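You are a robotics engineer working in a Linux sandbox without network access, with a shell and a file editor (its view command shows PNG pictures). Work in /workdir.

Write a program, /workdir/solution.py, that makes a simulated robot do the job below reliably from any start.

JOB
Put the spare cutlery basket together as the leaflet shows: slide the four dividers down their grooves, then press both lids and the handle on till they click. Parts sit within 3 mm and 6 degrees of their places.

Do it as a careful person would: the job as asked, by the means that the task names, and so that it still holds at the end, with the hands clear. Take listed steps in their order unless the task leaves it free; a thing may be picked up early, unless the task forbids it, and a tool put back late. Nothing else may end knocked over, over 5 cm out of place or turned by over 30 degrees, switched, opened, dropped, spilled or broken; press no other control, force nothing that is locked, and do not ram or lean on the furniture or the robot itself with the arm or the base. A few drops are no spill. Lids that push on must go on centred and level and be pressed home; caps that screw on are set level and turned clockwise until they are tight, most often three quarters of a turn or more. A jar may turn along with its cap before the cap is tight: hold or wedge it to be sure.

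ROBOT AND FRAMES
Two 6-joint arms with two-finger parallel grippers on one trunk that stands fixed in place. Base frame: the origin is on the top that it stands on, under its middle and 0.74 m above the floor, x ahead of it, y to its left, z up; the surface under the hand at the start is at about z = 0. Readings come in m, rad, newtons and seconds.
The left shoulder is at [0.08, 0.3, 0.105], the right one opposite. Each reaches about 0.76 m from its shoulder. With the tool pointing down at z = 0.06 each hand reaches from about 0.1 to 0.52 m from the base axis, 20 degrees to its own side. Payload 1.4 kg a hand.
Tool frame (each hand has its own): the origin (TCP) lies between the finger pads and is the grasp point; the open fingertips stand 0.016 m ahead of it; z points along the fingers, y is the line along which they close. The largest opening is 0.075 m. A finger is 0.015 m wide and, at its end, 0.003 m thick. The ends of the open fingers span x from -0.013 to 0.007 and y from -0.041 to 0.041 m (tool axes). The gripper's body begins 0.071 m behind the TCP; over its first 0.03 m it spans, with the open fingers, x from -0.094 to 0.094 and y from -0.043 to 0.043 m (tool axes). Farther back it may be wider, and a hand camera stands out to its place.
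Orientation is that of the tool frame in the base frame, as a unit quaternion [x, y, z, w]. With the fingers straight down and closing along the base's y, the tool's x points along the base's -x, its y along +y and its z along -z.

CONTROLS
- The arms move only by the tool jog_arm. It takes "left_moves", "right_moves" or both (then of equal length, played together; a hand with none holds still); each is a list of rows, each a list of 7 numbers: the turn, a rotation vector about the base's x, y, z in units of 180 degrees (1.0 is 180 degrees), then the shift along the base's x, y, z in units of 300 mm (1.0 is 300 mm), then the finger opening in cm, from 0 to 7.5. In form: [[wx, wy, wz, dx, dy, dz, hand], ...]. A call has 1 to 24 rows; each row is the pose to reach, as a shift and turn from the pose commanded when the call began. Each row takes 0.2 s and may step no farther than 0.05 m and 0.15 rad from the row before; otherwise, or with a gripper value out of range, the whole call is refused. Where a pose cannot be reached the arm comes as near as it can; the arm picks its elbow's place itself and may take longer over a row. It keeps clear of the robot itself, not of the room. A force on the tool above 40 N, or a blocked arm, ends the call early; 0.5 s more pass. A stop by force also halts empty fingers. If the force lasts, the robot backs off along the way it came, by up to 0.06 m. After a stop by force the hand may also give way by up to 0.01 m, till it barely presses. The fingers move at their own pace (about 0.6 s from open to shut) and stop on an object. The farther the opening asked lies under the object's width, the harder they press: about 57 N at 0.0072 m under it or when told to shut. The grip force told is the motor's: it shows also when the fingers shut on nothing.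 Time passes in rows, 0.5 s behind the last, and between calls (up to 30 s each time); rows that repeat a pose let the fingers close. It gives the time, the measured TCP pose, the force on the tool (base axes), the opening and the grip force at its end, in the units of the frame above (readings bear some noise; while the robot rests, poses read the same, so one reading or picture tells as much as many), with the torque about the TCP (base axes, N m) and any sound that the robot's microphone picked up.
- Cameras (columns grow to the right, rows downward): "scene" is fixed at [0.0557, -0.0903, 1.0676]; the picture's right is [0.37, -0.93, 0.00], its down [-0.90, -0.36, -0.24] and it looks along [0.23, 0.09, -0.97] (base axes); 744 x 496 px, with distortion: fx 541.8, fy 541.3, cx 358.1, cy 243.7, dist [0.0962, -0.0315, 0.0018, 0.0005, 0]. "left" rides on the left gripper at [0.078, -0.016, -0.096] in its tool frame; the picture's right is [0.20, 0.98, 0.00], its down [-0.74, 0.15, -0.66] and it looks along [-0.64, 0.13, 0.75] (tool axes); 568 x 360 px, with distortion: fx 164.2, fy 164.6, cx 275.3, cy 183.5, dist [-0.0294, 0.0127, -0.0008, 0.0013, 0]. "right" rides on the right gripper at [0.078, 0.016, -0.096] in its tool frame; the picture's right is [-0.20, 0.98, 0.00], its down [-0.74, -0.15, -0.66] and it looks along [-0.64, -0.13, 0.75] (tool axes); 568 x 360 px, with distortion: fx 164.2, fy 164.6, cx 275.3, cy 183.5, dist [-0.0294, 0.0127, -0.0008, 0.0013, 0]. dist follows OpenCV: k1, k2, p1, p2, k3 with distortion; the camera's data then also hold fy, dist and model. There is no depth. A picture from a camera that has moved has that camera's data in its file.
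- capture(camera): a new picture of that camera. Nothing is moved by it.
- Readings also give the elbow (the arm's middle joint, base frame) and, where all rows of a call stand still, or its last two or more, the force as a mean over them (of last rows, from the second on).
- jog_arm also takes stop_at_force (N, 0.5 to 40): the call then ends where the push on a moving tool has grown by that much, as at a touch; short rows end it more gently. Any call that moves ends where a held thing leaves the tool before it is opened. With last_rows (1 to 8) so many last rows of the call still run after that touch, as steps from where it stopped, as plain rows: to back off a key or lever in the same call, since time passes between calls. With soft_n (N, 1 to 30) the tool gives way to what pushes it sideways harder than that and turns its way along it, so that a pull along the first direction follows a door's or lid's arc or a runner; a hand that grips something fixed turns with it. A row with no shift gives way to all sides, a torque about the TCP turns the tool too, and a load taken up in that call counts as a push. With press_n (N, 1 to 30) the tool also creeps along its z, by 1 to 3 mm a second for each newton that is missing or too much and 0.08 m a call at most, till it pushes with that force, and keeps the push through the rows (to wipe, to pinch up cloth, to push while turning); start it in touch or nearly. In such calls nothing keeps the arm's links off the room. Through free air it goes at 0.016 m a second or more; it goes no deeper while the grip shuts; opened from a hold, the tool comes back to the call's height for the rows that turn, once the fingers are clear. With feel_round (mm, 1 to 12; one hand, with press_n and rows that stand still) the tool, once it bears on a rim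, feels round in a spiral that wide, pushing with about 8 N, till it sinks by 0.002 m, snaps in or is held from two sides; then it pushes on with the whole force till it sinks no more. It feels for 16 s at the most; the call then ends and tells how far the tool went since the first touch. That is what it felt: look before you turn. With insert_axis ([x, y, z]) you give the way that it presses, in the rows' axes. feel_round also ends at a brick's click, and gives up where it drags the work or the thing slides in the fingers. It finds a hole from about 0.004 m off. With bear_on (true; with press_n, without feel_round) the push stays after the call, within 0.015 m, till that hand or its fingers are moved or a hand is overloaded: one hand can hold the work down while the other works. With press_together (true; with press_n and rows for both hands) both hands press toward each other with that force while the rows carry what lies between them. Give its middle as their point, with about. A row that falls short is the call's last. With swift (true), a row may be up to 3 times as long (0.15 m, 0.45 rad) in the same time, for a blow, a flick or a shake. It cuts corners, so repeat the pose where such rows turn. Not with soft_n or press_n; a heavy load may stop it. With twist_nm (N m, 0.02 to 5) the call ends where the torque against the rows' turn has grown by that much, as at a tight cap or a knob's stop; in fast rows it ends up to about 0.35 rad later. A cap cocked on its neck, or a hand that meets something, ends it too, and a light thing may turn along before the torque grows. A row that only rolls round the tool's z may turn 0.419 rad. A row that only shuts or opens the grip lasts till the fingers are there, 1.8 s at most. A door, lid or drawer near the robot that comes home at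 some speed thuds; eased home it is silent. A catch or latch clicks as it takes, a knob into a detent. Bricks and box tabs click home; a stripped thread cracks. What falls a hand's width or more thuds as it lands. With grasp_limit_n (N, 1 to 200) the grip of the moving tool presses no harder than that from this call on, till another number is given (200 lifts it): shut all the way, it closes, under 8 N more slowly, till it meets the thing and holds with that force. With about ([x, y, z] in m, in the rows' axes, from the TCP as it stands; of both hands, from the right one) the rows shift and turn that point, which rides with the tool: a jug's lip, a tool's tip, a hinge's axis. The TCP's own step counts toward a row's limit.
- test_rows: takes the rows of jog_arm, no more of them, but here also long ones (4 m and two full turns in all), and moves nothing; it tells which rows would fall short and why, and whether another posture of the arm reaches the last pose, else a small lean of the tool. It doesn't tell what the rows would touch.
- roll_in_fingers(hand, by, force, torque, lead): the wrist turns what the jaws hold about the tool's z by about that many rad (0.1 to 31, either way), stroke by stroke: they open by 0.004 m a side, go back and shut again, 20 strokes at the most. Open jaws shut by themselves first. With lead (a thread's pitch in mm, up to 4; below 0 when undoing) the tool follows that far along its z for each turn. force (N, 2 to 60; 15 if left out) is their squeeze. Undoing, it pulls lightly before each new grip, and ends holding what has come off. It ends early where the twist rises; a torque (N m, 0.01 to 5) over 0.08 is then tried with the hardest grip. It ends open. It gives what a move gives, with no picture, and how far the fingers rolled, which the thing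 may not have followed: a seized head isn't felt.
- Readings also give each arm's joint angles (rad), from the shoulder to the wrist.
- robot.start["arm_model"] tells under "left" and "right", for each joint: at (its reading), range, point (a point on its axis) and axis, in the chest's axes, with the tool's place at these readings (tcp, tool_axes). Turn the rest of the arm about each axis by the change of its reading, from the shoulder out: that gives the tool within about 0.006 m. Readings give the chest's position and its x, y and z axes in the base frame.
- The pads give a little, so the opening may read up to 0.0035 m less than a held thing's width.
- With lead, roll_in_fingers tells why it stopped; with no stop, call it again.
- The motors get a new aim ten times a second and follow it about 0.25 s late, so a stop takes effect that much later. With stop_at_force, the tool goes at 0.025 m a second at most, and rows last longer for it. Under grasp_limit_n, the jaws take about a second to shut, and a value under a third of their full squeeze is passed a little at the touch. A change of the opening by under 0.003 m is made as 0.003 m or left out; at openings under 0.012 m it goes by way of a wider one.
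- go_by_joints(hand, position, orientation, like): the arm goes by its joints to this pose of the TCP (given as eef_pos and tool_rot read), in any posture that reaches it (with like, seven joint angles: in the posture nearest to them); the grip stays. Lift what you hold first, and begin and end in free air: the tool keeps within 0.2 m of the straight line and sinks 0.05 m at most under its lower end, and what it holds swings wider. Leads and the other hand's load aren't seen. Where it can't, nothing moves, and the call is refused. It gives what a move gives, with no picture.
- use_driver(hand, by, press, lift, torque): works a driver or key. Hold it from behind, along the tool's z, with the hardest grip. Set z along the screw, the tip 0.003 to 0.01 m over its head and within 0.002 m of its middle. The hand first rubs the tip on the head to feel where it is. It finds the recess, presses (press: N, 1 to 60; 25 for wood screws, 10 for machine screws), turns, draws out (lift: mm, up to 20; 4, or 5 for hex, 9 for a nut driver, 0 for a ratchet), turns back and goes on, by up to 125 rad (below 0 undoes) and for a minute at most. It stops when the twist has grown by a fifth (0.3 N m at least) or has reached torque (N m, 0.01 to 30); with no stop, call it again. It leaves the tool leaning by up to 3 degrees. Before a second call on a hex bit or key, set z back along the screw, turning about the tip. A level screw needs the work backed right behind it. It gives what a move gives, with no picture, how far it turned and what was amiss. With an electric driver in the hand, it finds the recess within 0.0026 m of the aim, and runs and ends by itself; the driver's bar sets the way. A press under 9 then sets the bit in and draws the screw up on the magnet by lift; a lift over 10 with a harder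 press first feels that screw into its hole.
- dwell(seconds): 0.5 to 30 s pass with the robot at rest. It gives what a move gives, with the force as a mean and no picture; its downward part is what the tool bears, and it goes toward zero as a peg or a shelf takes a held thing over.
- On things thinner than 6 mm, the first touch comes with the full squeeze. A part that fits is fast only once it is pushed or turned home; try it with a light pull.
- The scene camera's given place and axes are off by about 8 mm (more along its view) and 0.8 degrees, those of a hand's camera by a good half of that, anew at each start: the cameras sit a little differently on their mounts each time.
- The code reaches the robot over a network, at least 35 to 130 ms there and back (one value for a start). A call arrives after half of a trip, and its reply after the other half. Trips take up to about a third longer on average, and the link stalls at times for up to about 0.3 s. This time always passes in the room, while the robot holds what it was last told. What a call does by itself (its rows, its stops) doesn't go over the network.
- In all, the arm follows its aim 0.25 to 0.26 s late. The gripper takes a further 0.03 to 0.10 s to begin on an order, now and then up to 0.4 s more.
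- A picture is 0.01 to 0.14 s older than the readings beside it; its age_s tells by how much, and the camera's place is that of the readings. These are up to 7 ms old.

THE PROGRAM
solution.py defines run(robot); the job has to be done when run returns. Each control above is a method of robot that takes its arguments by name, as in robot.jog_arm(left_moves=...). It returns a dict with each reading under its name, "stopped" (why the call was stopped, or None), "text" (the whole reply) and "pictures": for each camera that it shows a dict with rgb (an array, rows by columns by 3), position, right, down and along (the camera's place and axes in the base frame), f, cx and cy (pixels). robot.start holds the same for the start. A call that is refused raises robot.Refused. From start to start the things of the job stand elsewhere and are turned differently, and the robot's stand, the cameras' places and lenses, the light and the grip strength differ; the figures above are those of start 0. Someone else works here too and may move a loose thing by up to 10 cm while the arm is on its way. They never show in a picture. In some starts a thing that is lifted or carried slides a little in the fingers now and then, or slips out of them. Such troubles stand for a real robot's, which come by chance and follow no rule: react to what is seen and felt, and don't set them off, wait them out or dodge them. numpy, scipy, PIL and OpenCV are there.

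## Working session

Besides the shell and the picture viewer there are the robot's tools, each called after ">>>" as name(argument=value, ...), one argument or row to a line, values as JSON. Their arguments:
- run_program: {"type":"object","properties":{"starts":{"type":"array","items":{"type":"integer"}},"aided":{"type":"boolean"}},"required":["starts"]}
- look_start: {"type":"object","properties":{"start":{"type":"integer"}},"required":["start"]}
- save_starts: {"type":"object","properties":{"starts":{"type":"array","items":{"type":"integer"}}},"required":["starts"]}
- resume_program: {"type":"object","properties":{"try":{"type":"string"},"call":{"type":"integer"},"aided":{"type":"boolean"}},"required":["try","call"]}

Start 0 reads:
t: 0.0
left_eef_pos: [0.3967, 0.2963, 0.1133]
left_tool_rot: [0.0, 1.0, -0.002, -0.013]
left_contact_force: [-0.6, 0.0, -0.4]
left_wrist_torque: [-0.01, 0.0, 0.0]
left_finger_gap: 0.075
left_grip_force: 0.0
left_joint angles: [0.007, 0.45, 0.0, 1.323, 1.395, 1.567, 0.009]
left_elbow: [0.195, 0.2991, 0.3429]
right_eef_pos: [0.394, -0.2967, 0.1219]
right_tool_rot: [0.001, 1.0, 0.002, -0.024]
right_contact_force: [0.8, -0.1, -0.3]
right_wrist_torque: [0.04, 0.02, 0.02]
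right_finger_gap: 0.075
right_grip_force: 0.0
right_joint angles: [0.007, 0.463, 0.0, 1.274, 1.452, 1.567, 0.009]
right_elbow: [0.198, -0.299, 0.341]
chest position: [-0.0, -0.0001, 0.105]
chest axes: [[1.0, 0.0, 0.0], [0.0, 1.0, 0.0], [0.0, 0.0, 1.0]]
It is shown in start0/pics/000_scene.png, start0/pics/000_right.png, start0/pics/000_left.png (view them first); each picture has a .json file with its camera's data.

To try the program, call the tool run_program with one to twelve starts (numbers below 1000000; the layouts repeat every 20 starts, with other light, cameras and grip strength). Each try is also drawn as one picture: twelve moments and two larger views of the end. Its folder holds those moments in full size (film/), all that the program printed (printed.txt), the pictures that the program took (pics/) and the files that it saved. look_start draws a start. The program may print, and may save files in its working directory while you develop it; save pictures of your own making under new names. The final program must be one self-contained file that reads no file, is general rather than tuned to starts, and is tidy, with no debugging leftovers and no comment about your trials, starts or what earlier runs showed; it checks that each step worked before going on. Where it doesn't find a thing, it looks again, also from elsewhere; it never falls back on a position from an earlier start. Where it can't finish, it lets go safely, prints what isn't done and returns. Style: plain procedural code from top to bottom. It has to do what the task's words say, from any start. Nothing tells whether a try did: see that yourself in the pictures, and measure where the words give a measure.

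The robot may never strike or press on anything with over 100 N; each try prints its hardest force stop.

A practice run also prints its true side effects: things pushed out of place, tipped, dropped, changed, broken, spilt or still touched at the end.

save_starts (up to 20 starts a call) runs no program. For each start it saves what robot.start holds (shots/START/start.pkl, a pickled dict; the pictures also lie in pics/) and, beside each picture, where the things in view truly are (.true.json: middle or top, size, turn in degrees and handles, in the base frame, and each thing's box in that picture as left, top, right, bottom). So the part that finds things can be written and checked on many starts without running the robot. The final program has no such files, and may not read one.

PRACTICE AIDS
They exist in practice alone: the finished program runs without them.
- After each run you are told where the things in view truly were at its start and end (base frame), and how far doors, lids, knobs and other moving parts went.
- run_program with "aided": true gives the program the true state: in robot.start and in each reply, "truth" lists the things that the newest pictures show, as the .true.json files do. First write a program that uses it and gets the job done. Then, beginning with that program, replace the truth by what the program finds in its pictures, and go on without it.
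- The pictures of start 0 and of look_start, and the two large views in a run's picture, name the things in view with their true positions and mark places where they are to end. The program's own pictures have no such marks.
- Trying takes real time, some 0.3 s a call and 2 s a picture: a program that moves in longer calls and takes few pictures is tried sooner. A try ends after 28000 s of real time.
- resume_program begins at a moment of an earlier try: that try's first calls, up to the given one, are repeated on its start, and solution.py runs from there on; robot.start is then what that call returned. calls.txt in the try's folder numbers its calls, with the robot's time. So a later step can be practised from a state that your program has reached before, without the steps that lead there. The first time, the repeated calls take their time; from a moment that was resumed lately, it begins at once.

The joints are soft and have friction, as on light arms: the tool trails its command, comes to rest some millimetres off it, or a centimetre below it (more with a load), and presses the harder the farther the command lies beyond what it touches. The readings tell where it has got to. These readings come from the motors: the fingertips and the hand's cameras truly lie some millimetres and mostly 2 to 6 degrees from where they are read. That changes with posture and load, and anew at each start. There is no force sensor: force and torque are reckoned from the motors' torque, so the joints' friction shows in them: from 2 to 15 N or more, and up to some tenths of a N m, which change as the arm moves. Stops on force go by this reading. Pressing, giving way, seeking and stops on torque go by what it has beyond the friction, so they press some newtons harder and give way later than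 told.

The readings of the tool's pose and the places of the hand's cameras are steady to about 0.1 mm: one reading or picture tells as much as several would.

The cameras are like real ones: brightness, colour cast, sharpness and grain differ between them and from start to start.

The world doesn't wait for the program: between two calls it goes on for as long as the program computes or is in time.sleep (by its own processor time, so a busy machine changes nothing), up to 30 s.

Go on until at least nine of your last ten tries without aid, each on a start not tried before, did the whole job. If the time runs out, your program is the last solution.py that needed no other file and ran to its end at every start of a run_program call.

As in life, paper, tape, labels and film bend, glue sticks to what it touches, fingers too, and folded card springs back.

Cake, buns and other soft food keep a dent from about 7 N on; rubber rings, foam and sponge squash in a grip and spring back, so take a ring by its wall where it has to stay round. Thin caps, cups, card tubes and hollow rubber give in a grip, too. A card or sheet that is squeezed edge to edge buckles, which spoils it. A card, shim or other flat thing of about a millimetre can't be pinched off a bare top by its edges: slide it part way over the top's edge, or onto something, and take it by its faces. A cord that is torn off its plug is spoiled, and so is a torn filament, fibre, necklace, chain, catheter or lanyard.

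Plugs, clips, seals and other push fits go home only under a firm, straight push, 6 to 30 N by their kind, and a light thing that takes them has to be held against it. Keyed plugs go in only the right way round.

```bash
cd /workdir; ls -laR . | head -50; cat start0/pics/*.json; nproc; free -g; python3 -c "import cv2, numpy, scipy; print(cv2.__version__, numpy.__version__, scipy.__version__)"
```

```text
.:
total 16
drwxr-xr-x  4 agent agent 4096 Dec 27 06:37 .
drwxr-xr-x 22 root  root  4096 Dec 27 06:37 ..
drwxr-xr-x  2 agent agent 4096 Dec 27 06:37 pics
drwxr-xr-x  3 agent agent 4096 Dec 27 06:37 start0

./pics:
total 8
drwxr-xr-x 2 agent agent 4096 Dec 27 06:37 .
drwxr-xr-x 4 agent agent 4096 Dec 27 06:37 ..

./start0:
total 12
drwxr-xr-x 3 agent agent 4096 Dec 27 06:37 .
drwxr-xr-x 4 agent agent 4096 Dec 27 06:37 ..
drwxr-xr-x 2 agent agent 4096 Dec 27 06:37 pics

./start0/pics:
total 1116
drwxr-xr-x 2 agent agent   4096 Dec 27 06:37 .
drwxr-xr-x 3 agent agent   4096 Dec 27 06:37 ..
-rw-r--r-- 1 agent agent    276 Jan  1  1970 000_left.json
-rw-r--r-- 1 agent agent 322652 Jan  1  1970 000_left.png
-rw-r--r-- 1 agent agent    278 Jan  1  1970 000_right.json
-rw-r--r-- 1 agent agent 283547 Jan  1  1970 000_right.png
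-rw-r--r-- 1 agent agent    273 Jan  1  1970 000_scene.json
-rw-r--r-- 1 agent agent 511685 Jan  1  1970 000_scene.png
{"position": [0.3213, 0.281, 0.2125], "right": [-0.2045, 0.9789, 0.0019], "down": [0.7552, 0.1566, 0.6366], "along": [0.6229, 0.1316, -0.7712], "f": 164.2, "cx": 275.3, "cy": 183.5, "fy": 164.6, "dist": [-0.0294, 0.0127, -0.0008, 0.0013, 0], "model": "radial", "age_s": 0.038}{"position": [0.3206, -0.2803, 0.2228], "right": [0.2037, 0.979, -0.0062], "down": [0.7684, -0.156, 0.6206], "along": [0.6066, -0.1311, -0.7842], "f": 164.2, "cx": 275.3, "cy": 183.5, "fy": 164.6, "dist": [-0.0294, 0.0127, -0.0008, 0.0013, 0], "model": "radial", "age_s": 0.021}{"position": [0.0557, -0.0903, 1.0676], "right": [0.372, -0.9283, 0.0], "down": [-0.9, -0.3606, -0.2449], "along": [0.2273, 0.0911, -0.9696], "f": 541.8, "cx": 358.1, "cy": 243.7, "fy": 541.3, "dist": [0.0962, -0.0315, 0.0018, 0.0005, 0], "model": "radial", "age_s": 0.039}2
               total        used        free      shared  buff/cache   available
Mem:               3           0           3           0           0           3
Swap:              0           0           0
4.12.0 2.3.5 1.16.1
```

View /workdir/start0/pics/000_scene.png

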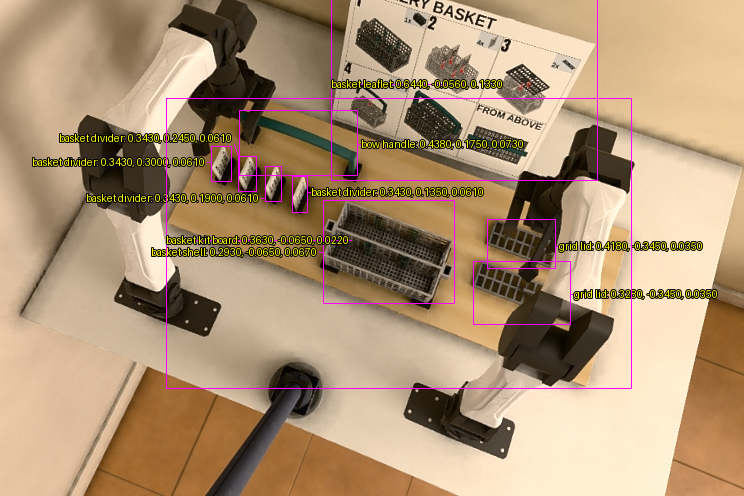

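View /workdir/start0/pics/000_right.png

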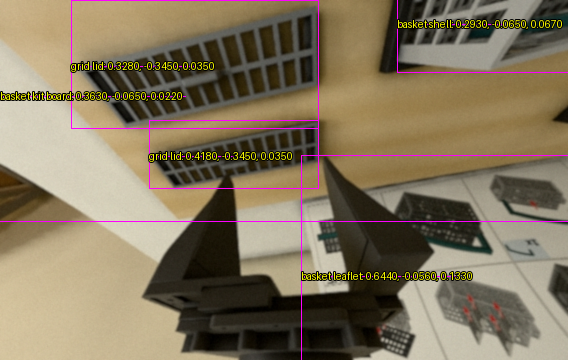

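View /workdir/start0/pics/000_left.png

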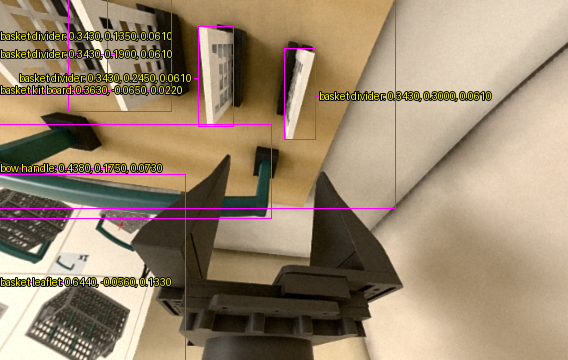

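>>> save_starts(
  starts=[0,1,2,3,4,5,6,7,8,9,10,11,12,13,14,15,16,17,18,19],
)

```text
shots/0: start.pkl, pics/000_scene.true.json, pics/000_right.true.json, pics/000_left.true.json
shots/1: start.pkl, pics/000_scene.true.json, pics/000_right.true.json, pics/000_left.true.json
shots/2: start.pkl, pics/000_scene.true.json, pics/000_right.true.json, pics/000_left.true.json
shots/3: start.pkl, pics/000_scene.true.json, pics/000_right.true.json, pics/000_left.true.json
shots/4: start.pkl, pics/000_scene.true.json, pics/000_right.true.json, pics/000_left.true.json
shots/5: start.pkl, pics/000_scene.true.json, pics/000_right.true.json, pics/000_left.true.json
shots/6: start.pkl, pics/000_scene.true.json, pics/000_right.true.json, pics/000_left.true.json
shots/7: start.pkl, pics/000_scene.true.json, pics/000_right.true.json, pics/000_left.true.json
shots/8: start.pkl, pics/000_scene.true.json, pics/000_right.true.json, pics/000_left.true.json
shots/9: start.pkl, pics/000_scene.true.json, pics/000_right.true.json, pics/000_left.true.json
shots/10: start.pkl, pics/000_scene.true.json, pics/000_right.true.json, pics/000_left.true.json
shots/11: start.pkl, pics/000_scene.true.json, pics/000_right.true.json, pics/000_left.true.json
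shots/12: start.pkl, pics/000_scene.true.json, pics/000_right.true.json, pics/000_left.true.json
shots/13: start.pkl, pics/000_scene.true.json, pics/000_right.true.json, pics/000_left.true.json
shots/14: start.pkl, pics/000_scene.true.json, pics/000_right.true.json, pics/000_left.true.json
shots/15: start.pkl, pics/000_scene.true.json, pics/000_right.true.json, pics/000_left.true.json
shots/16: start.pkl, pics/000_scene.true.json, pics/000_right.true.json, pics/000_left.true.json
shots/17: start.pkl, pics/000_scene.true.json, pics/000_right.true.json, pics/000_left.true.json
shots/18: start.pkl, pics/000_scene.true.json, pics/000_right.true.json, pics/000_left.true.json
shots/19: start.pkl, pics/000_scene.true.json, pics/000_right.true.json, pics/000_left.true.json
```

>>> look_start(
  start=1,
)

```text
t: 0.0
left_eef_pos: [0.3963, 0.2965, 0.1105]
left_tool_rot: [0.0, 1.0, -0.003, -0.015]
left_contact_force: [-0.9, 0.6, -0.3]
left_wrist_torque: [0.0, 0.0, 0.01]
left_finger_gap: 0.075
left_grip_force: 0.1
left_joint angles: [0.007, 0.452, 0.0, 1.332, 1.388, 1.566, 0.007]
left_elbow: [0.195, 0.299, 0.3429]
right_eef_pos: [0.3968, -0.2966, 0.1191]
right_tool_rot: [0.001, 1.0, 0.002, -0.019]
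right_contact_force: [1.2, 0.0, -0.3]
right_wrist_torque: [0.01, 0.01, -0.02]
right_finger_gap: 0.075
right_grip_force: 0.0
right_joint angles: [0.007, 0.464, 0.0, 1.281, 1.435, 1.567, 0.009]
right_elbow: [0.198, -0.2988, 0.3411]
chest position: [-0.0, 0.0001, 0.1052]
chest axes: [[1.0, 0.0, 0.0], [0.0, 1.0, 0.0], [0.0, 0.0, 1.0]]
pictures: runs/002_start1/pics/000_scene.png, runs/002_start1/pics/000_right.png, runs/002_start1/pics/000_left.png
```

```bash
cd /workdir; ls shots/0 shots/0/pics; cat shots/0/pics/000_scene.true.json; echo; python3 -c "
import pickle
d=pickle.load(open('shots/0/start.pkl','rb'))
for k,v in d.items():
    if k=='pictures':
        for c,p in v.items(): print(c,{a:(b.shape if hasattr(b,'shape') else b) for a,b in p.items()})
    else: print(k,v)
"
```

```text
shots/0:
pics
start.pkl

shots/0/pics:
000_left.json
000_left.png
000_left.true.json
000_right.json
000_right.png
000_right.true.json
000_scene.json
000_scene.png
000_scene.true.json
{"time_s": 0.0, "things": [{"name": "basket divider", "centre": [0.343, 0.135, 0.061], "size": [0.004, 0.049, 0.078], "yaw": -90.0, "tilt": 0, "foot_top_z": [0.022, 0.1], "box": [292, 176, 307, 212]}, {"name": "basket divider", "centre": [0.343, 0.19, 0.061], "size": [0.004, 0.049, 0.078], "yaw": -90.0, "tilt": 0, "foot_top_z": [0.022, 0.1], "box": [265, 166, 281, 201]}, {"name": "basket divider", "centre": [0.343, 0.245, 0.061], "size": [0.004, 0.049, 0.078], "yaw": -90.0, "tilt": 0, "foot_top_z": [0.022, 0.1], "box": [238, 156, 256, 191]}, {"name": "basket divider", "centre": [0.343, 0.3, 0.061], "size": [0.004, 0.049, 0.078], "yaw": -90.0, "tilt": 0, "foot_top_z": [0.022, 0.1], "box": [211, 146, 231, 181]}, {"name": "grid lid", "centre": [0.328, -0.345, 0.035], "size": [0.206, 0.054, 0.026], "yaw": -90.0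, "tilt": 0, "foot_top_z": [0.022, 0.048], "box": [473, 261, 570, 324]}, {"name": "grid lid", "centre": [0.418, -0.345, 0.035], "size": [0.206, 0.054, 0.026], "yaw": -90.0, "tilt": 0, "foot_top_z": [0.022, 0.048], "box": [487, 219, 555, 268]}, {"name": "bow handle", "centre": [0.438, 0.175, 0.073], "size": [0.24, 0.019, 0.102], "yaw": -90.0, "tilt": 0, "foot_top_z": [0.022, 0.124], "box": [239, 110, 357, 175]}, {"name": "basket shell", "centre": [0.293, -0.065, 0.067], "size": [0.244, 0.112, 0.09], "yaw": -90.0, "tilt": 0, "foot_top_z": [0.022, 0.112], "box": [323, 200, 454, 303]}, {"name": "basket kit board", "centre": [0.363, -0.065, 0.022], "size": [0.86, 0.32, 0.044], "yaw": -90.0, "tilt": 0, "foot_top_z": [0.0, 0.044], "box": [166, 98, 631, 388]}, {"name": "basket leaflet", "centre": [0.644, -0.056, 0.133], "size": [0.42, 0.193, 0.265], "yaw": -88.0, "tilt": 0, "foot_top_z": [0.0, 0.265], "box": [331, -14, 597, 180]}]}
stopped None
text t: 0.0
left_eef_pos: [0.3967, 0.2963, 0.1133]
left_tool_rot: [0.0, 1.0, -0.002, -0.013]
left_contact_force: [-0.6, 0.0, -0.4]
left_wrist_torque: [-0.01, 0.0, 0.0]
left_finger_gap: 0.075
left_grip_force: 0.0
left_joint angles: [0.007, 0.45, 0.0, 1.323, 1.395, 1.567, 0.009]
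left_elbow: [0.195, 0.2991, 0.3429]
right_eef_pos: [0.394, -0.2967, 0.1219]
right_tool_rot: [0.001, 1.0, 0.002, -0.024]
right_contact_force: [0.8, -0.1, -0.3]
right_wrist_torque: [0.04, 0.02, 0.02]
right_finger_gap: 0.075
right_grip_force: 0.0
right_joint angles: [0.007, 0.463, 0.0, 1.274, 1.452, 1.567, 0.009]
right_elbow: [0.198, -0.299, 0.341]
chest position: [-0.0, -0.0001, 0.105]
chest axes: [[1.0, 0.0, 0.0], [0.0, 1.0, 0.0], [0.0, 0.0, 1.0]]
t 0.0
left_eef_pos [0.3967, 0.2963, 0.1133]
left_tool_rot [0.0, 1.0, -0.002, -0.013]
left_contact_force [-0.6, 0.0, -0.4]
left_wrist_torque [-0.01, 0.0, 0.0]
left_finger_gap 0.075
left_grip_force 0.0
left_joint angles [0.007, 0.45, 0.0, 1.323, 1.395, 1.567, 0.009]
left_elbow [0.195, 0.2991, 0.3429]
right_eef_pos [0.394, -0.2967, 0.1219]
right_tool_rot [0.001, 1.0, 0.002, -0.024]
right_contact_force [0.8, -0.1, -0.3]
right_wrist_torque [0.04, 0.02, 0.02]
right_finger_gap 0.075
right_grip_force 0.0
right_joint angles [0.007, 0.463, 0.0, 1.274, 1.452, 1.567, 0.009]
right_elbow [0.198, -0.299, 0.341]
chest position [-0.0, -0.0001, 0.105]
chest axes [[1.0, 0.0, 0.0], [0.0, 1.0, 0.0], [0.0, 0.0, 1.0]]
scene {'position': (3,), 'right': (3,), 'down': (3,), 'along': (3,), 'f': 541.8, 'cx': 358.1, 'cy': 243.7, 'fy': 541.3, 'dist': (5,), 'model': 'radial', 'age_s': 0.039, 'rgb': (496, 744, 3)}
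right {'position': (3,), 'right': (3,), 'down': (3,), 'along': (3,), 'f': 164.2, 'cx': 275.3, 'cy': 183.5, 'fy': 164.6, 'dist': (5,), 'model': 'radial', 'age_s': 0.021, 'rgb': (360, 568, 3)}
left {'position': (3,), 'right': (3,), 'down': (3,), 'along': (3,), 'f': 164.2, 'cx': 275.3, 'cy': 183.5, 'fy': 164.6, 'dist': (5,), 'model': 'radial', 'age_s': 0.038, 'rgb': (360, 568, 3)}
arm_model {'left': {'at': [0.0075, 0.45029, 0.0, 1.32261, 1.39504, 1.56661, 0.00803], 'range': [[-2.58309, 3.01942], [-1.53589, 2.05949], [0.0, 0.0], [0.03491, 3.05433], [-1.53589, 1.53589], [0.03491, 3.10669], [-2.05949, 2.05949]], 'point': [[0.06, 0.3, -0.0409], [0.08, 0.2998, 0.0], [0.08, 0.2998, 0.0], [0.1949, 0.299, 0.2377], [0.447, 0.2971, 0.2473], [0.4845, 0.2968, 0.1723], [0.4441, 0.297, 0.138]], 'axis': [[0.0, 0.0, -1.0], [0.0075, 1.0, 0.0], [0.0, 0.0, 0.0], [0.0075, 1.0, 0.0], [0.0075, 1.0, 0.0], [0.9996, -0.0075, -0.0265], [0.0265, 0.0039, 0.9996]], 'slides': [False, False, False, False, False, False, False], 'tcp': [0.3966, 0.2964, 0.0083], 'tool_axes': [[-0.9997, -0.0005, 0.0265], [-0.0006, 1.0, -0.0039], [-0.0265, -0.0039, -0.9996]]}, 'right': {'at': [0.00698, 0.46338, 0.0, 1.27426, 1.45159, 1.56748, 0.0089], 'range': [[-2.58309, 3.01942], [-1.53589, 2.05949], [0.0, 0.0], [0.03491, 3.05433], [-1.53589, 1.53589], [0.03491, 3.10669], [-2.05949, 2.05949]], 'point': [[0.06, -0.3, -0.0409], [0.08, -0.2998, 0.0], [0.08, -0.2998, 0.0], [0.198, -0.299, 0.2362], [0.4495, -0.2972, 0.2547], [0.4855, -0.297, 0.1789], [0.4443, -0.2972, 0.1455]], 'axis': [[0.0, 0.0, 1.0], [-0.007, 1.0, 0.0], [0.0, 0.0, 0.0], [-0.007, 1.0, 0.0], [-0.007, 1.0, 0.0], [-0.9988, -0.007, 0.0476], [-0.0476, 0.003, -0.9989]], 'slides': [False, False, False, False, False, False, False], 'tcp': [0.3942, -0.2967, 0.0168], 'tool_axes':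 [[-0.9989, 0.0019, 0.0476], [0.002, 1.0, 0.0029], [-0.0476, 0.003, -0.9989]]}}
```

View /workdir/runs/002_start1/pics/000_scene.png

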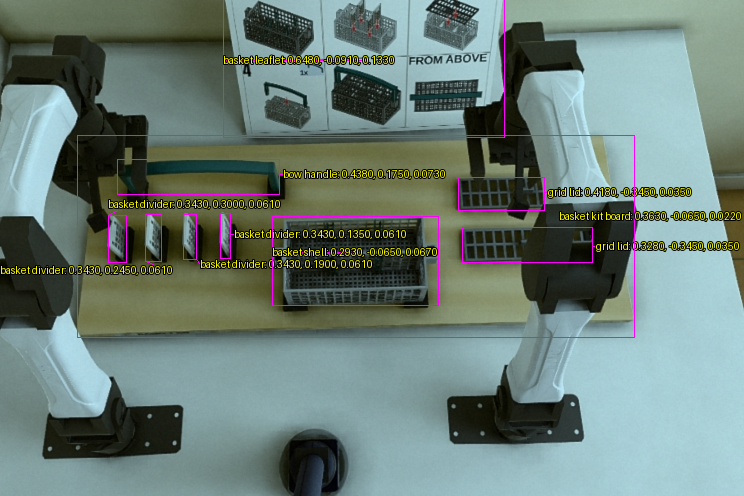

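```bash
cd /workdir; python3 -c "
import json,pickle
for s in range(20):
    t=json.load(open(f'shots/{s}/pics/000_scene.true.json'))
    d=pickle.load(open(f'shots/{s}/start.pkl','rb'))
    p=d['pictures']
    print(s, 'cam',p['scene']['position'], p['scene']['f'],p['scene']['rgb'].shape, 'L',p['left']['f'],p['left']['rgb'].shape,p['left']['position'], d['left_eef_pos'], d['right_eef_pos'],d['chest position'])
    for th in t['things']:
        print('    ',th['name'],th['centre'],th['size'],th['yaw'],th['tilt'])
"
```

```text
0 cam [ 0.0557 -0.0903  1.0676] 541.8 (496, 744, 3) L 164.2 (360, 568, 3) [0.3213 0.281  0.2125] [0.3967, 0.2963, 0.1133] [0.394, -0.2967, 0.1219] [-0.0, -0.0001, 0.105]
     basket divider [0.343, 0.135, 0.061] [0.004, 0.049, 0.078] -90.0 0
     basket divider [0.343, 0.19, 0.061] [0.004, 0.049, 0.078] -90.0 0
     basket divider [0.343, 0.245, 0.061] [0.004, 0.049, 0.078] -90.0 0
     basket divider [0.343, 0.3, 0.061] [0.004, 0.049, 0.078] -90.0 0
     grid lid [0.328, -0.345, 0.035] [0.206, 0.054, 0.026] -90.0 0
     grid lid [0.418, -0.345, 0.035] [0.206, 0.054, 0.026] -90.0 0
     bow handle [0.438, 0.175, 0.073] [0.24, 0.019, 0.102] -90.0 0
     basket shell [0.293, -0.065, 0.067] [0.244, 0.112, 0.09] -90.0 0
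     basket kit board [0.363, -0.065, 0.022] [0.86, 0.32, 0.044] -90.0 0
     basket leaflet [0.644, -0.056, 0.133] [0.42, 0.193, 0.265] -88.0 0
1 cam [-0.0081 -0.0523  1.0459] 668.4 (496, 744, 3) L 164.2 (360, 568, 3) [0.3215 0.2811 0.2098] [0.3963, 0.2965, 0.1105] [0.3968, -0.2966, 0.1191] [-0.0, 0.0001, 0.1052]
     basket divider [0.343, 0.135, 0.061] [0.004, 0.049, 0.078] -90.0 0
     basket divider [0.343, 0.19, 0.061] [0.004, 0.049, 0.078] -90.0 0
     basket divider [0.343, 0.245, 0.061] [0.004, 0.049, 0.078] -90.0 0
     basket divider [0.343, 0.3, 0.061] [0.004, 0.049, 0.078] -90.0 0
     grid lid [0.328, -0.345, 0.035] [0.206, 0.054, 0.026] -90.0 0
     grid lid [0.418, -0.345, 0.035] [0.206, 0.054, 0.026] -90.0 0
     bow handle [0.438, 0.175, 0.073] [0.24, 0.019, 0.102] -90.0 0
     basket shell [0.293, -0.065, 0.067] [0.244, 0.112, 0.09] -90.0 0
     basket kit board [0.363, -0.065, 0.022] [0.86, 0.32, 0.044] -90.0 0
     basket leaflet [0.648, -0.091, 0.133] [0.42, 0.193, 0.265] -89.0 0
2 cam [-0.0924 -0.0101  0.6163] 318.5 (496, 744, 3) L 164.2 (360, 568, 3) [0.3193 0.2807 0.2111] [0.3977, 0.297, 0.1136] [0.3974, -0.2968, 0.1175] [0.0002, -0.0, 0.1049]
     basket divider [0.343, 0.135, 0.061] [0.004, 0.049, 0.078] -90.0 0
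     basket divider [0.343, 0.19, 0.061] [0.004, 0.049, 0.078] -90.0 0
     basket divider [0.343, 0.245, 0.061] [0.004, 0.049, 0.078] -90.0 0
     basket divider [0.343, 0.3, 0.061] [0.004, 0.049, 0.078] -90.0 0
     grid lid [0.328, -0.345, 0.035] [0.206, 0.054, 0.026] -90.0 0
     grid lid [0.418, -0.345, 0.035] [0.206, 0.054, 0.026] -90.0 0
     bow handle [0.438, 0.175, 0.073] [0.24, 0.019, 0.102] -90.0 0
     basket kit board [0.363, -0.065, 0.022] [0.86, 0.32, 0.044] -90.0 0
     basket shell [0.293, -0.065, 0.067] [0.244, 0.112, 0.09] -90.0 0
     basket leaflet [0.643, -0.152, 0.133] [0.42, 0.193, 0.265] -89.0 0
3 cam [-0.1688 -0.5576  1.2199] 668.4 (496, 744, 3) L 164.2 (360, 568, 3) [0.2296 0.2823 0.2215] [0.3061, 0.2981, 0.1233] [0.397, -0.2972, 0.1191] [0.0001, -0.0001, 0.1049]
     basket divider [0.293, 0.235, 0.061] [0.004, 0.049, 0.078] -90.0 0
     basket divider [0.293, 0.29, 0.061] [0.004, 0.049, 0.078] -90.0 0
     basket divider [0.293, 0.345, 0.061] [0.004, 0.049, 0.078] -90.0 0
     basket divider [0.293, 0.4, 0.061] [0.004, 0.049, 0.078] -90.0 0
     grid lid [0.278, -0.245, 0.035] [0.206, 0.054, 0.026] -90.0 0
     grid lid [0.368, -0.245, 0.035] [0.206, 0.054, 0.026] -90.0 0
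     bow handle [0.388, 0.275, 0.073] [0.24, 0.019, 0.102] -90.0 0
     basket shell [0.243, 0.035, 0.067] [0.244, 0.112, 0.09] -90.0 0
     basket kit board [0.313, 0.035, 0.022] [0.86, 0.32, 0.044] -90.0 0
     basket leaflet [0.6, 0.038, 0.133] [0.42, 0.193, 0.265] -90.0 0
4 cam [ 6.7400e-02 -9.0000e-04  1.0835e+00] 665.9 (496, 744, 3) L 164.2 (360, 568, 3) [0.2288 0.2811 0.2181] [0.3063, 0.2967, 0.1199] [0.397, -0.2971, 0.1188] [-0.0001, -0.0001, 0.105]
     basket divider [0.293, 0.185, 0.061] [0.004, 0.049, 0.078] -90.0 0
     basket divider [0.293, 0.24, 0.061] [0.004, 0.049, 0.078] -90.0 0
     basket divider [0.293, 0.295, 0.061] [0.004, 0.049, 0.078] -90.0 0
     basket divider [0.293, 0.35, 0.061] [0.004, 0.049, 0.078] -90.0 0
     grid lid [0.278, -0.295, 0.035] [0.206, 0.054, 0.026] -90.0 0
     grid lid [0.368, -0.295, 0.035] [0.206, 0.054, 0.026] -90.0 0
     bow handle [0.388, 0.225, 0.073] [0.24, 0.019, 0.102] -90.0 0
     basket kit board [0.313, -0.015, 0.022] [0.86, 0.32, 0.044] -90.0 0
     basket shell [0.243, -0.015, 0.067] [0.244, 0.112, 0.09] -90.0 0
     basket leaflet [0.595, -0.005, 0.133] [0.42, 0.193, 0.265] -90.0 0
5 cam [-0.3913 -0.9982  1.3104] 668.4 (496, 744, 3) L 164.2 (360, 568, 3) [0.1148 0.5087 0.2079] [0.1936, 0.5262, 0.111] [0.398, -0.2971, 0.1182] [-0.0, -0.0001, 0.105]
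     basket divider [0.343, 0.235, 0.061] [0.004, 0.049, 0.078] -90.0 0
     basket divider [0.343, 0.29, 0.061] [0.004, 0.049, 0.078] -90.0 0
     basket divider [0.343, 0.345, 0.061] [0.004, 0.049, 0.078] -90.0 0
     basket divider [0.343, 0.4, 0.061] [0.004, 0.049, 0.078] -90.0 0
     grid lid [0.328, -0.245, 0.035] [0.206, 0.054, 0.026] -90.0 0
     grid lid [0.418, -0.245, 0.035] [0.206, 0.054, 0.026] -90.0 0
     bow handle [0.445, 0.275, 0.073] [0.24, 0.019, 0.102] -90.0 9
     basket shell [0.293, 0.035, 0.067] [0.244, 0.112, 0.09] -90.0 0
     basket kit board [0.363, 0.035, 0.022] [0.86, 0.32, 0.044] -90.0 0
     basket leaflet [0.641, 0.019, 0.133] [0.42, 0.193, 0.265] -90.0 0
6 cam [0.0526 0.1145 1.0606] 508.4 (496, 744, 3) L 164.2 (360, 568, 3) [0.2292 0.2807 0.2234] [0.306, 0.2968, 0.125] [0.3989, -0.2967, 0.1168] [-0.0, 0.0, 0.1052]
     basket divider [0.293, 0.135, 0.061] [0.004, 0.049, 0.078] -90.0 0
     basket divider [0.293, 0.19, 0.061] [0.004, 0.049, 0.078] -90.0 0
     basket divider [0.293, 0.245, 0.061] [0.004, 0.049, 0.078] -90.0 0
     basket divider [0.293, 0.3, 0.061] [0.004, 0.049, 0.078] -90.0 0
     grid lid [0.278, -0.345, 0.035] [0.206, 0.054, 0.026] -90.0 0
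     grid lid [0.368, -0.345, 0.035] [0.206, 0.054, 0.026] -90.0 0
     bow handle [0.388, 0.175, 0.073] [0.24, 0.019, 0.102] -90.0 0
     basket leaflet [0.592, -0.106, 0.133] [0.42, 0.193, 0.265] -90.0 0
     basket kit board [0.313, -0.065, 0.022] [0.86, 0.32, 0.044] -90.0 0
     basket shell [0.243, -0.065, 0.067] [0.244, 0.112, 0.09] -90.0 0
7 cam [-0.1376 -0.8955  1.1046] 668.4 (496, 744, 3) L 164.2 (360, 568, 3) [0.3225 0.2806 0.2081] [0.3983, 0.2969, 0.1095] [0.3977, -0.2963, 0.1179] [0.0001, -0.0001, 0.105]
     basket divider [0.293, 0.085, 0.061] [0.004, 0.049, 0.078] -90.0 0
     basket divider [0.293, 0.14, 0.061] [0.004, 0.049, 0.078] -90.0 0
     basket divider [0.293, 0.195, 0.061] [0.004, 0.049, 0.078] -90.0 0
     basket divider [0.293, 0.25, 0.061] [0.004, 0.049, 0.078] -90.0 0
     grid lid [0.278, -0.395, 0.035] [0.206, 0.054, 0.026] -90.0 0
     grid lid [0.368, -0.395, 0.035] [0.206, 0.054, 0.026] -90.0 0
     bow handle [0.388, 0.125, 0.073] [0.24, 0.019, 0.102] -90.0 0
     basket leaflet [0.595, -0.177, 0.133] [0.42, 0.193, 0.265] -88.0 0
     basket kit board [0.313, -0.115, 0.022] [0.86, 0.32, 0.044] -90.0 0
     basket shell [0.243, -0.115, 0.067] [0.244, 0.112, 0.09] -90.0 0
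8 cam [-0.0777 -0.031   0.6394] 300.4 (496, 744, 3) L 164.2 (360, 568, 3) [0.3222 0.2813 0.2085] [0.3975, 0.2964, 0.1098] [0.3979, -0.2965, 0.1181] [0.0001, -0.0, 0.1051]
     basket divider [0.343, 0.085, 0.061] [0.004, 0.049, 0.078] -90.0 0
     basket divider [0.343, 0.14, 0.061] [0.004, 0.049, 0.078] -90.0 0
     basket divider [0.343, 0.195, 0.061] [0.004, 0.049, 0.078] -90.0 0
     basket divider [0.343, 0.25, 0.061] [0.004, 0.049, 0.078] -90.0 0
     grid lid [0.328, -0.395, 0.035] [0.206, 0.054, 0.026] -90.0 0
     grid lid [0.418, -0.395, 0.035] [0.206, 0.054, 0.026] -90.0 0
     bow handle [0.438, 0.125, 0.073] [0.24, 0.019, 0.102] -90.0 0
     basket kit board [0.363, -0.115, 0.022] [0.86, 0.32, 0.044] -90.0 0
     basket shell [0.293, -0.115, 0.067] [0.244, 0.112, 0.09] -90.0 0
     basket leaflet [0.638, -0.115, 0.133] [0.42, 0.193, 0.265] -90.0 0
9 cam [0.0226 0.0159 1.0841] 579.2 (496, 744, 3) L 164.2 (360, 568, 3) [0.3223 0.2804 0.2141] [0.3982, 0.2964, 0.1157] [0.3981, -0.297, 0.1175] [0.0, -0.0001, 0.105]
     basket divider [0.293, 0.085, 0.061] [0.004, 0.049, 0.078] -90.0 0
     basket divider [0.293, 0.14, 0.061] [0.004, 0.049, 0.078] -90.0 0
     basket divider [0.293, 0.195, 0.061] [0.004, 0.049, 0.078] -90.0 0
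     basket divider [0.293, 0.25, 0.061] [0.004, 0.049, 0.078] -90.0 0
     grid lid [0.278, -0.395, 0.035] [0.206, 0.054, 0.026] -90.0 0
     grid lid [0.368, -0.395, 0.035] [0.206, 0.054, 0.026] -90.0 0
     bow handle [0.388, 0.125, 0.073] [0.24, 0.019, 0.102] -90.0 0
     basket kit board [0.313, -0.115, 0.022] [0.86, 0.32, 0.044] -90.0 0
     basket shell [0.243, -0.115, 0.067] [0.244, 0.112, 0.09] -90.0 0
     basket leaflet [0.595, -0.111, 0.133] [0.42, 0.193, 0.265] -90.0 0
10 cam [ 0.0448 -0.0438  1.0662] 668.4 (496, 744, 3) L 164.2 (360, 568, 3) [0.321  0.2803 0.209 ] [0.3965, 0.2965, 0.11] [0.3971, -0.2966, 0.1189] [0.0002, 0.0, 0.105]
     basket divider [0.343, 0.135, 0.061] [0.004, 0.049, 0.078] -90.0 0
     basket divider [0.343, 0.19, 0.061] [0.004, 0.049, 0.078] -90.0 0
     basket divider [0.343, 0.245, 0.061] [0.004, 0.049, 0.078] -90.0 0
     basket divider [0.343, 0.3, 0.061] [0.004, 0.049, 0.078] -90.0 0
     grid lid [0.328, -0.345, 0.035] [0.206, 0.054, 0.026] -90.0 0
     grid lid [0.418, -0.345, 0.035] [0.206, 0.054, 0.026] -90.0 0
     bow handle [0.438, 0.175, 0.073] [0.24, 0.019, 0.102] -90.0 0
     basket kit board [0.363, -0.065, 0.022] [0.86, 0.32, 0.044] -90.0 0
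     basket shell [0.293, -0.065, 0.067] [0.244, 0.112, 0.09] -90.0 0
     basket leaflet [0.641, -0.065, 0.133] [0.42, 0.193, 0.265] -90.0 0
11 cam [0.0701 0.0333 1.0815] 555.0 (496, 744, 3) L 164.2 (360, 568, 3) [0.3209 0.2805 0.209 ] [0.3977, 0.2964, 0.1102] [0.3986, -0.2973, 0.1178] [-0.0, 0.0, 0.105]
     basket divider [0.343, 0.085, 0.061] [0.004, 0.049, 0.078] -90.0 0
     basket divider [0.343, 0.14, 0.061] [0.004, 0.049, 0.078] -90.0 0
     basket divider [0.343, 0.195, 0.061] [0.004, 0.049, 0.078] -90.0 0
     basket divider [0.343, 0.25, 0.061] [0.004, 0.049, 0.078] -90.0 0
     grid lid [0.328, -0.395, 0.035] [0.206, 0.054, 0.026] -90.0 0
     grid lid [0.418, -0.395, 0.035] [0.206, 0.054, 0.026] -90.0 0
     bow handle [0.438, 0.125, 0.073] [0.24, 0.019, 0.102] -90.0 0
     basket kit board [0.363, -0.115, 0.022] [0.86, 0.32, 0.044] -90.0 0
     basket shell [0.293, -0.115, 0.067] [0.244, 0.112, 0.09] -90.0 0
     basket leaflet [0.643, -0.124, 0.133] [0.42, 0.193, 0.265] -89.0 0
12 cam [-0.2611 -0.6314  0.6717] 642.1 (496, 744, 3) L 164.2 (360, 568, 3) [0.3204 0.282  0.2348] [0.3966, 0.2995, 0.1357] [0.3972, -0.2965, 0.1185] [0.0, 0.0, 0.1047]
     basket divider [0.293, 0.135, 0.061] [0.004, 0.049, 0.078] -90.0 0
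     basket divider [0.293, 0.19, 0.061] [0.004, 0.049, 0.078] -90.0 0
     basket divider [0.293, 0.245, 0.061] [0.004, 0.049, 0.078] -90.0 0
     basket divider [0.293, 0.3, 0.061] [0.004, 0.049, 0.078] -90.0 0
     grid lid [0.278, -0.345, 0.035] [0.206, 0.054, 0.026] -90.0 0
     grid lid [0.368, -0.345, 0.035] [0.206, 0.054, 0.026] -90.0 0
     bow handle [0.388, 0.175, 0.073] [0.24, 0.019, 0.102] -90.0 0
     basket kit board [0.313, -0.065, 0.022] [0.86, 0.32, 0.044] -90.0 0
     basket leaflet [0.598, -0.092, 0.133] [0.42, 0.193, 0.265] -91.0 0
     basket shell [0.243, -0.065, 0.067] [0.244, 0.112, 0.09] -90.0 0
13 cam [-0.7039 -1.6005  1.3975] 668.4 (496, 744, 3) L 164.2 (360, 568, 3) [0.3221 0.2811 0.2057] [0.3974, 0.2964, 0.1066] [0.3975, -0.2967, 0.1181] [-0.0001, -0.0001, 0.1051]
     basket divider [0.343, 0.085, 0.061] [0.004, 0.049, 0.078] -90.0 0
     basket divider [0.343, 0.14, 0.061] [0.004, 0.049, 0.078] -90.0 0
     basket divider [0.343, 0.195, 0.061] [0.004, 0.049, 0.078] -90.0 0
     basket divider [0.343, 0.25, 0.061] [0.004, 0.049, 0.078] -90.0 0
     grid lid [0.328, -0.395, 0.035] [0.206, 0.054, 0.026] -90.0 0
     grid lid [0.418, -0.395, 0.035] [0.206, 0.054, 0.026] -90.0 0
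     bow handle [0.438, 0.125, 0.073] [0.24, 0.019, 0.102] -90.0 0
     basket kit board [0.363, -0.115, 0.022] [0.86, 0.32, 0.044] -90.0 0
     basket shell [0.293, -0.115, 0.067] [0.244, 0.112, 0.09] -90.0 0
     basket leaflet [0.638, -0.105, 0.133] [0.42, 0.193, 0.265] -89.0 0
14 cam [-0.5476 -0.9321  0.4622] 668.4 (496, 744, 3) L 164.2 (360, 568, 3) [0.2286 0.2809 0.2314] [0.3053, 0.2974, 0.1332] [0.396, -0.2967, 0.1195] [0.0, 0.0001, 0.1049]
     basket divider [0.293, 0.185, 0.061] [0.004, 0.049, 0.078] -90.0 0
     basket divider [0.293, 0.24, 0.061] [0.004, 0.049, 0.078] -90.0 0
     basket divider [0.293, 0.295, 0.061] [0.004, 0.049, 0.078] -90.0 0
     basket divider [0.293, 0.35, 0.061] [0.004, 0.049, 0.078] -90.0 0
     grid lid [0.278, -0.295, 0.035] [0.206, 0.054, 0.026] -90.0 0
     grid lid [0.368, -0.295, 0.035] [0.206, 0.054, 0.026] -90.0 0
     bow handle [0.388, 0.225, 0.073] [0.24, 0.019, 0.102] -90.0 0
     basket kit board [0.313, -0.015, 0.022] [0.86, 0.32, 0.044] -90.0 0
     basket shell [0.243, -0.015, 0.067] [0.244, 0.112, 0.09] -90.0 0
     basket leaflet [0.596, 0.022, 0.133] [0.42, 0.193, 0.265] -90.0 0
15 cam [-0.081  -0.367   1.3562] 668.4 (496, 744, 3) L 164.2 (360, 568, 3) [0.3221 0.281  0.2111] [0.3986, 0.2967, 0.1127] [0.3944, -0.2964, 0.1208] [0.0001, -0.0, 0.1048]
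     basket divider [0.343, 0.135, 0.061] [0.004, 0.049, 0.078] -90.0 0
     basket divider [0.343, 0.19, 0.061] [0.004, 0.049, 0.078] -90.0 0
     basket divider [0.343, 0.245, 0.061] [0.004, 0.049, 0.078] -90.0 0
     basket divider [0.343, 0.3, 0.061] [0.004, 0.049, 0.078] -90.0 0
     grid lid [0.328, -0.345, 0.035] [0.206, 0.054, 0.026] -90.0 0
     grid lid [0.418, -0.345, 0.035] [0.206, 0.054, 0.026] -90.0 0
     bow handle [0.438, 0.175, 0.073] [0.24, 0.019, 0.102] -90.0 0
     basket shell [0.293, -0.065, 0.067] [0.244, 0.112, 0.09] -90.0 0
     basket kit board [0.363, -0.065, 0.022] [0.86, 0.32, 0.044] -90.0 0
     basket leaflet [0.641, -0.035, 0.133] [0.42, 0.193, 0.265] -89.0 0
16 cam [-0.2145 -0.6919  0.6536] 625.1 (496, 744, 3) L 164.2 (360, 568, 3) [0.2292 0.282  0.2243] [0.3059, 0.2968, 0.126] [0.398, -0.2964, 0.1198] [-0.0003, -0.0, 0.1051]
     basket divider [0.293, 0.135, 0.061] [0.004, 0.049, 0.078] -90.0 0
     basket divider [0.293, 0.19, 0.061] [0.004, 0.049, 0.078] -90.0 0
     basket divider [0.293, 0.245, 0.061] [0.004, 0.049, 0.078] -90.0 0
     basket divider [0.293, 0.3, 0.061] [0.004, 0.049, 0.078] -90.0 0
     grid lid [0.278, -0.345, 0.035] [0.206, 0.054, 0.026] -90.0 0
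     grid lid [0.368, -0.345, 0.035] [0.206, 0.054, 0.026] -90.0 0
     bow handle [0.388, 0.175, 0.073] [0.24, 0.019, 0.102] -90.0 0
     basket kit board [0.313, -0.065, 0.022] [0.86, 0.32, 0.044] -90.0 0
     basket shell [0.243, -0.065, 0.067] [0.244, 0.112, 0.09] -90.0 0
     basket leaflet [0.588, -0.065, 0.133] [0.42, 0.193, 0.265] -90.0 0
17 cam [-0.3492 -0.9553  1.3529] 668.4 (496, 744, 3) L 164.2 (360, 568, 3) [0.3216 0.2803 0.2066] [0.398, 0.2966, 0.1084] [0.3975, -0.2969, 0.1156] [0.0001, 0.0001, 0.1049]
     basket divider [0.343, 0.235, 0.061] [0.004, 0.049, 0.078] -90.0 0
     basket divider [0.343, 0.29, 0.061] [0.004, 0.049, 0.078] -90.0 0
     basket divider [0.343, 0.345, 0.061] [0.004, 0.049, 0.078] -90.0 0
     basket divider [0.343, 0.4, 0.061] [0.004, 0.049, 0.078] -90.0 0
     grid lid [0.328, -0.245, 0.035] [0.206, 0.054, 0.026] -90.0 0
     grid lid [0.418, -0.245, 0.035] [0.206, 0.054, 0.026] -90.0 0
     bow handle [0.445, 0.275, 0.073] [0.24, 0.019, 0.102] -90.0 9
     basket kit board [0.363, 0.035, 0.022] [0.86, 0.32, 0.044] -90.0 0
     basket shell [0.293, 0.035, 0.067] [0.244, 0.112, 0.09] -90.0 0
     basket leaflet [0.641, 0.059, 0.133] [0.42, 0.193, 0.265] -89.0 0
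18 cam [0.1095 0.0698 1.0723] 525.5 (496, 744, 3) L 164.2 (360, 568, 3) [0.319  0.2803 0.2116] [0.3939, 0.2964, 0.1121] [0.3978, -0.2964, 0.1179] [-0.0, 0.0, 0.1047]
     basket divider [0.343, 0.135, 0.061] [0.004, 0.049, 0.078] -90.0 0
     basket divider [0.343, 0.19, 0.061] [0.004, 0.049, 0.078] -90.0 0
     basket divider [0.343, 0.245, 0.061] [0.004, 0.049, 0.078] -90.0 0
     basket divider [0.343, 0.3, 0.061] [0.004, 0.049, 0.078] -90.0 0
     grid lid [0.328, -0.345, 0.035] [0.206, 0.054, 0.026] -90.0 0
     grid lid [0.418, -0.345, 0.035] [0.206, 0.054, 0.026] -90.0 0
     bow handle [0.438, 0.175, 0.073] [0.24, 0.019, 0.102] -90.0 0
     basket kit board [0.363, -0.065, 0.022] [0.86, 0.32, 0.044] -90.0 0
     basket shell [0.293, -0.065, 0.067] [0.244, 0.112, 0.09] -90.0 0
     basket leaflet [0.638, -0.065, 0.133] [0.42, 0.193, 0.265] -90.0 0
19 cam [-0.0516 -0.4375  1.347 ] 668.4 (496, 744, 3) L 164.2 (360, 568, 3) [0.318  0.2813 0.2112] [0.3923, 0.2965, 0.1109] [0.397, -0.2964, 0.1183] [-0.0001, -0.0001, 0.105]
     basket divider [0.343, 0.135, 0.061] [0.004, 0.049, 0.078] -90.0 0
     basket divider [0.343, 0.19, 0.061] [0.004, 0.049, 0.078] -90.0 0
     basket divider [0.343, 0.245, 0.061] [0.004, 0.049, 0.078] -90.0 0
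     basket divider [0.343, 0.3, 0.061] [0.004, 0.049, 0.078] -90.0 0
     grid lid [0.328, -0.345, 0.035] [0.206, 0.054, 0.026] -90.0 0
     grid lid [0.418, -0.345, 0.035] [0.206, 0.054, 0.026] -90.0 0
     bow handle [0.438, 0.175, 0.073] [0.24, 0.019, 0.102] -90.0 0
     basket shell [0.293, -0.065, 0.067] [0.244, 0.112, 0.09] -90.0 0
     basket kit board [0.363, -0.065, 0.022] [0.86, 0.32, 0.044] -90.0 0
     basket leaflet [0.638, -0.065, 0.133] [0.42, 0.193, 0.265] -90.0 0
```

```bash
cd /workdir; mkdir -p v; python3 -c "
from PIL import Image
ims=[Image.open(f'shots/{s}/pics/000_scene.png') for s in range(20)]
for k in range(2):
    W=Image.new('RGB',(3*660,4*440))
    for i,im in enumerate(ims[k*10:k*10+10]):
        W.paste(im.resize((660,440)),((i%3)*660,(i//3)*440))
    W.save(f'v/scenes{k}.png')
"
```

```text
(no output)
```

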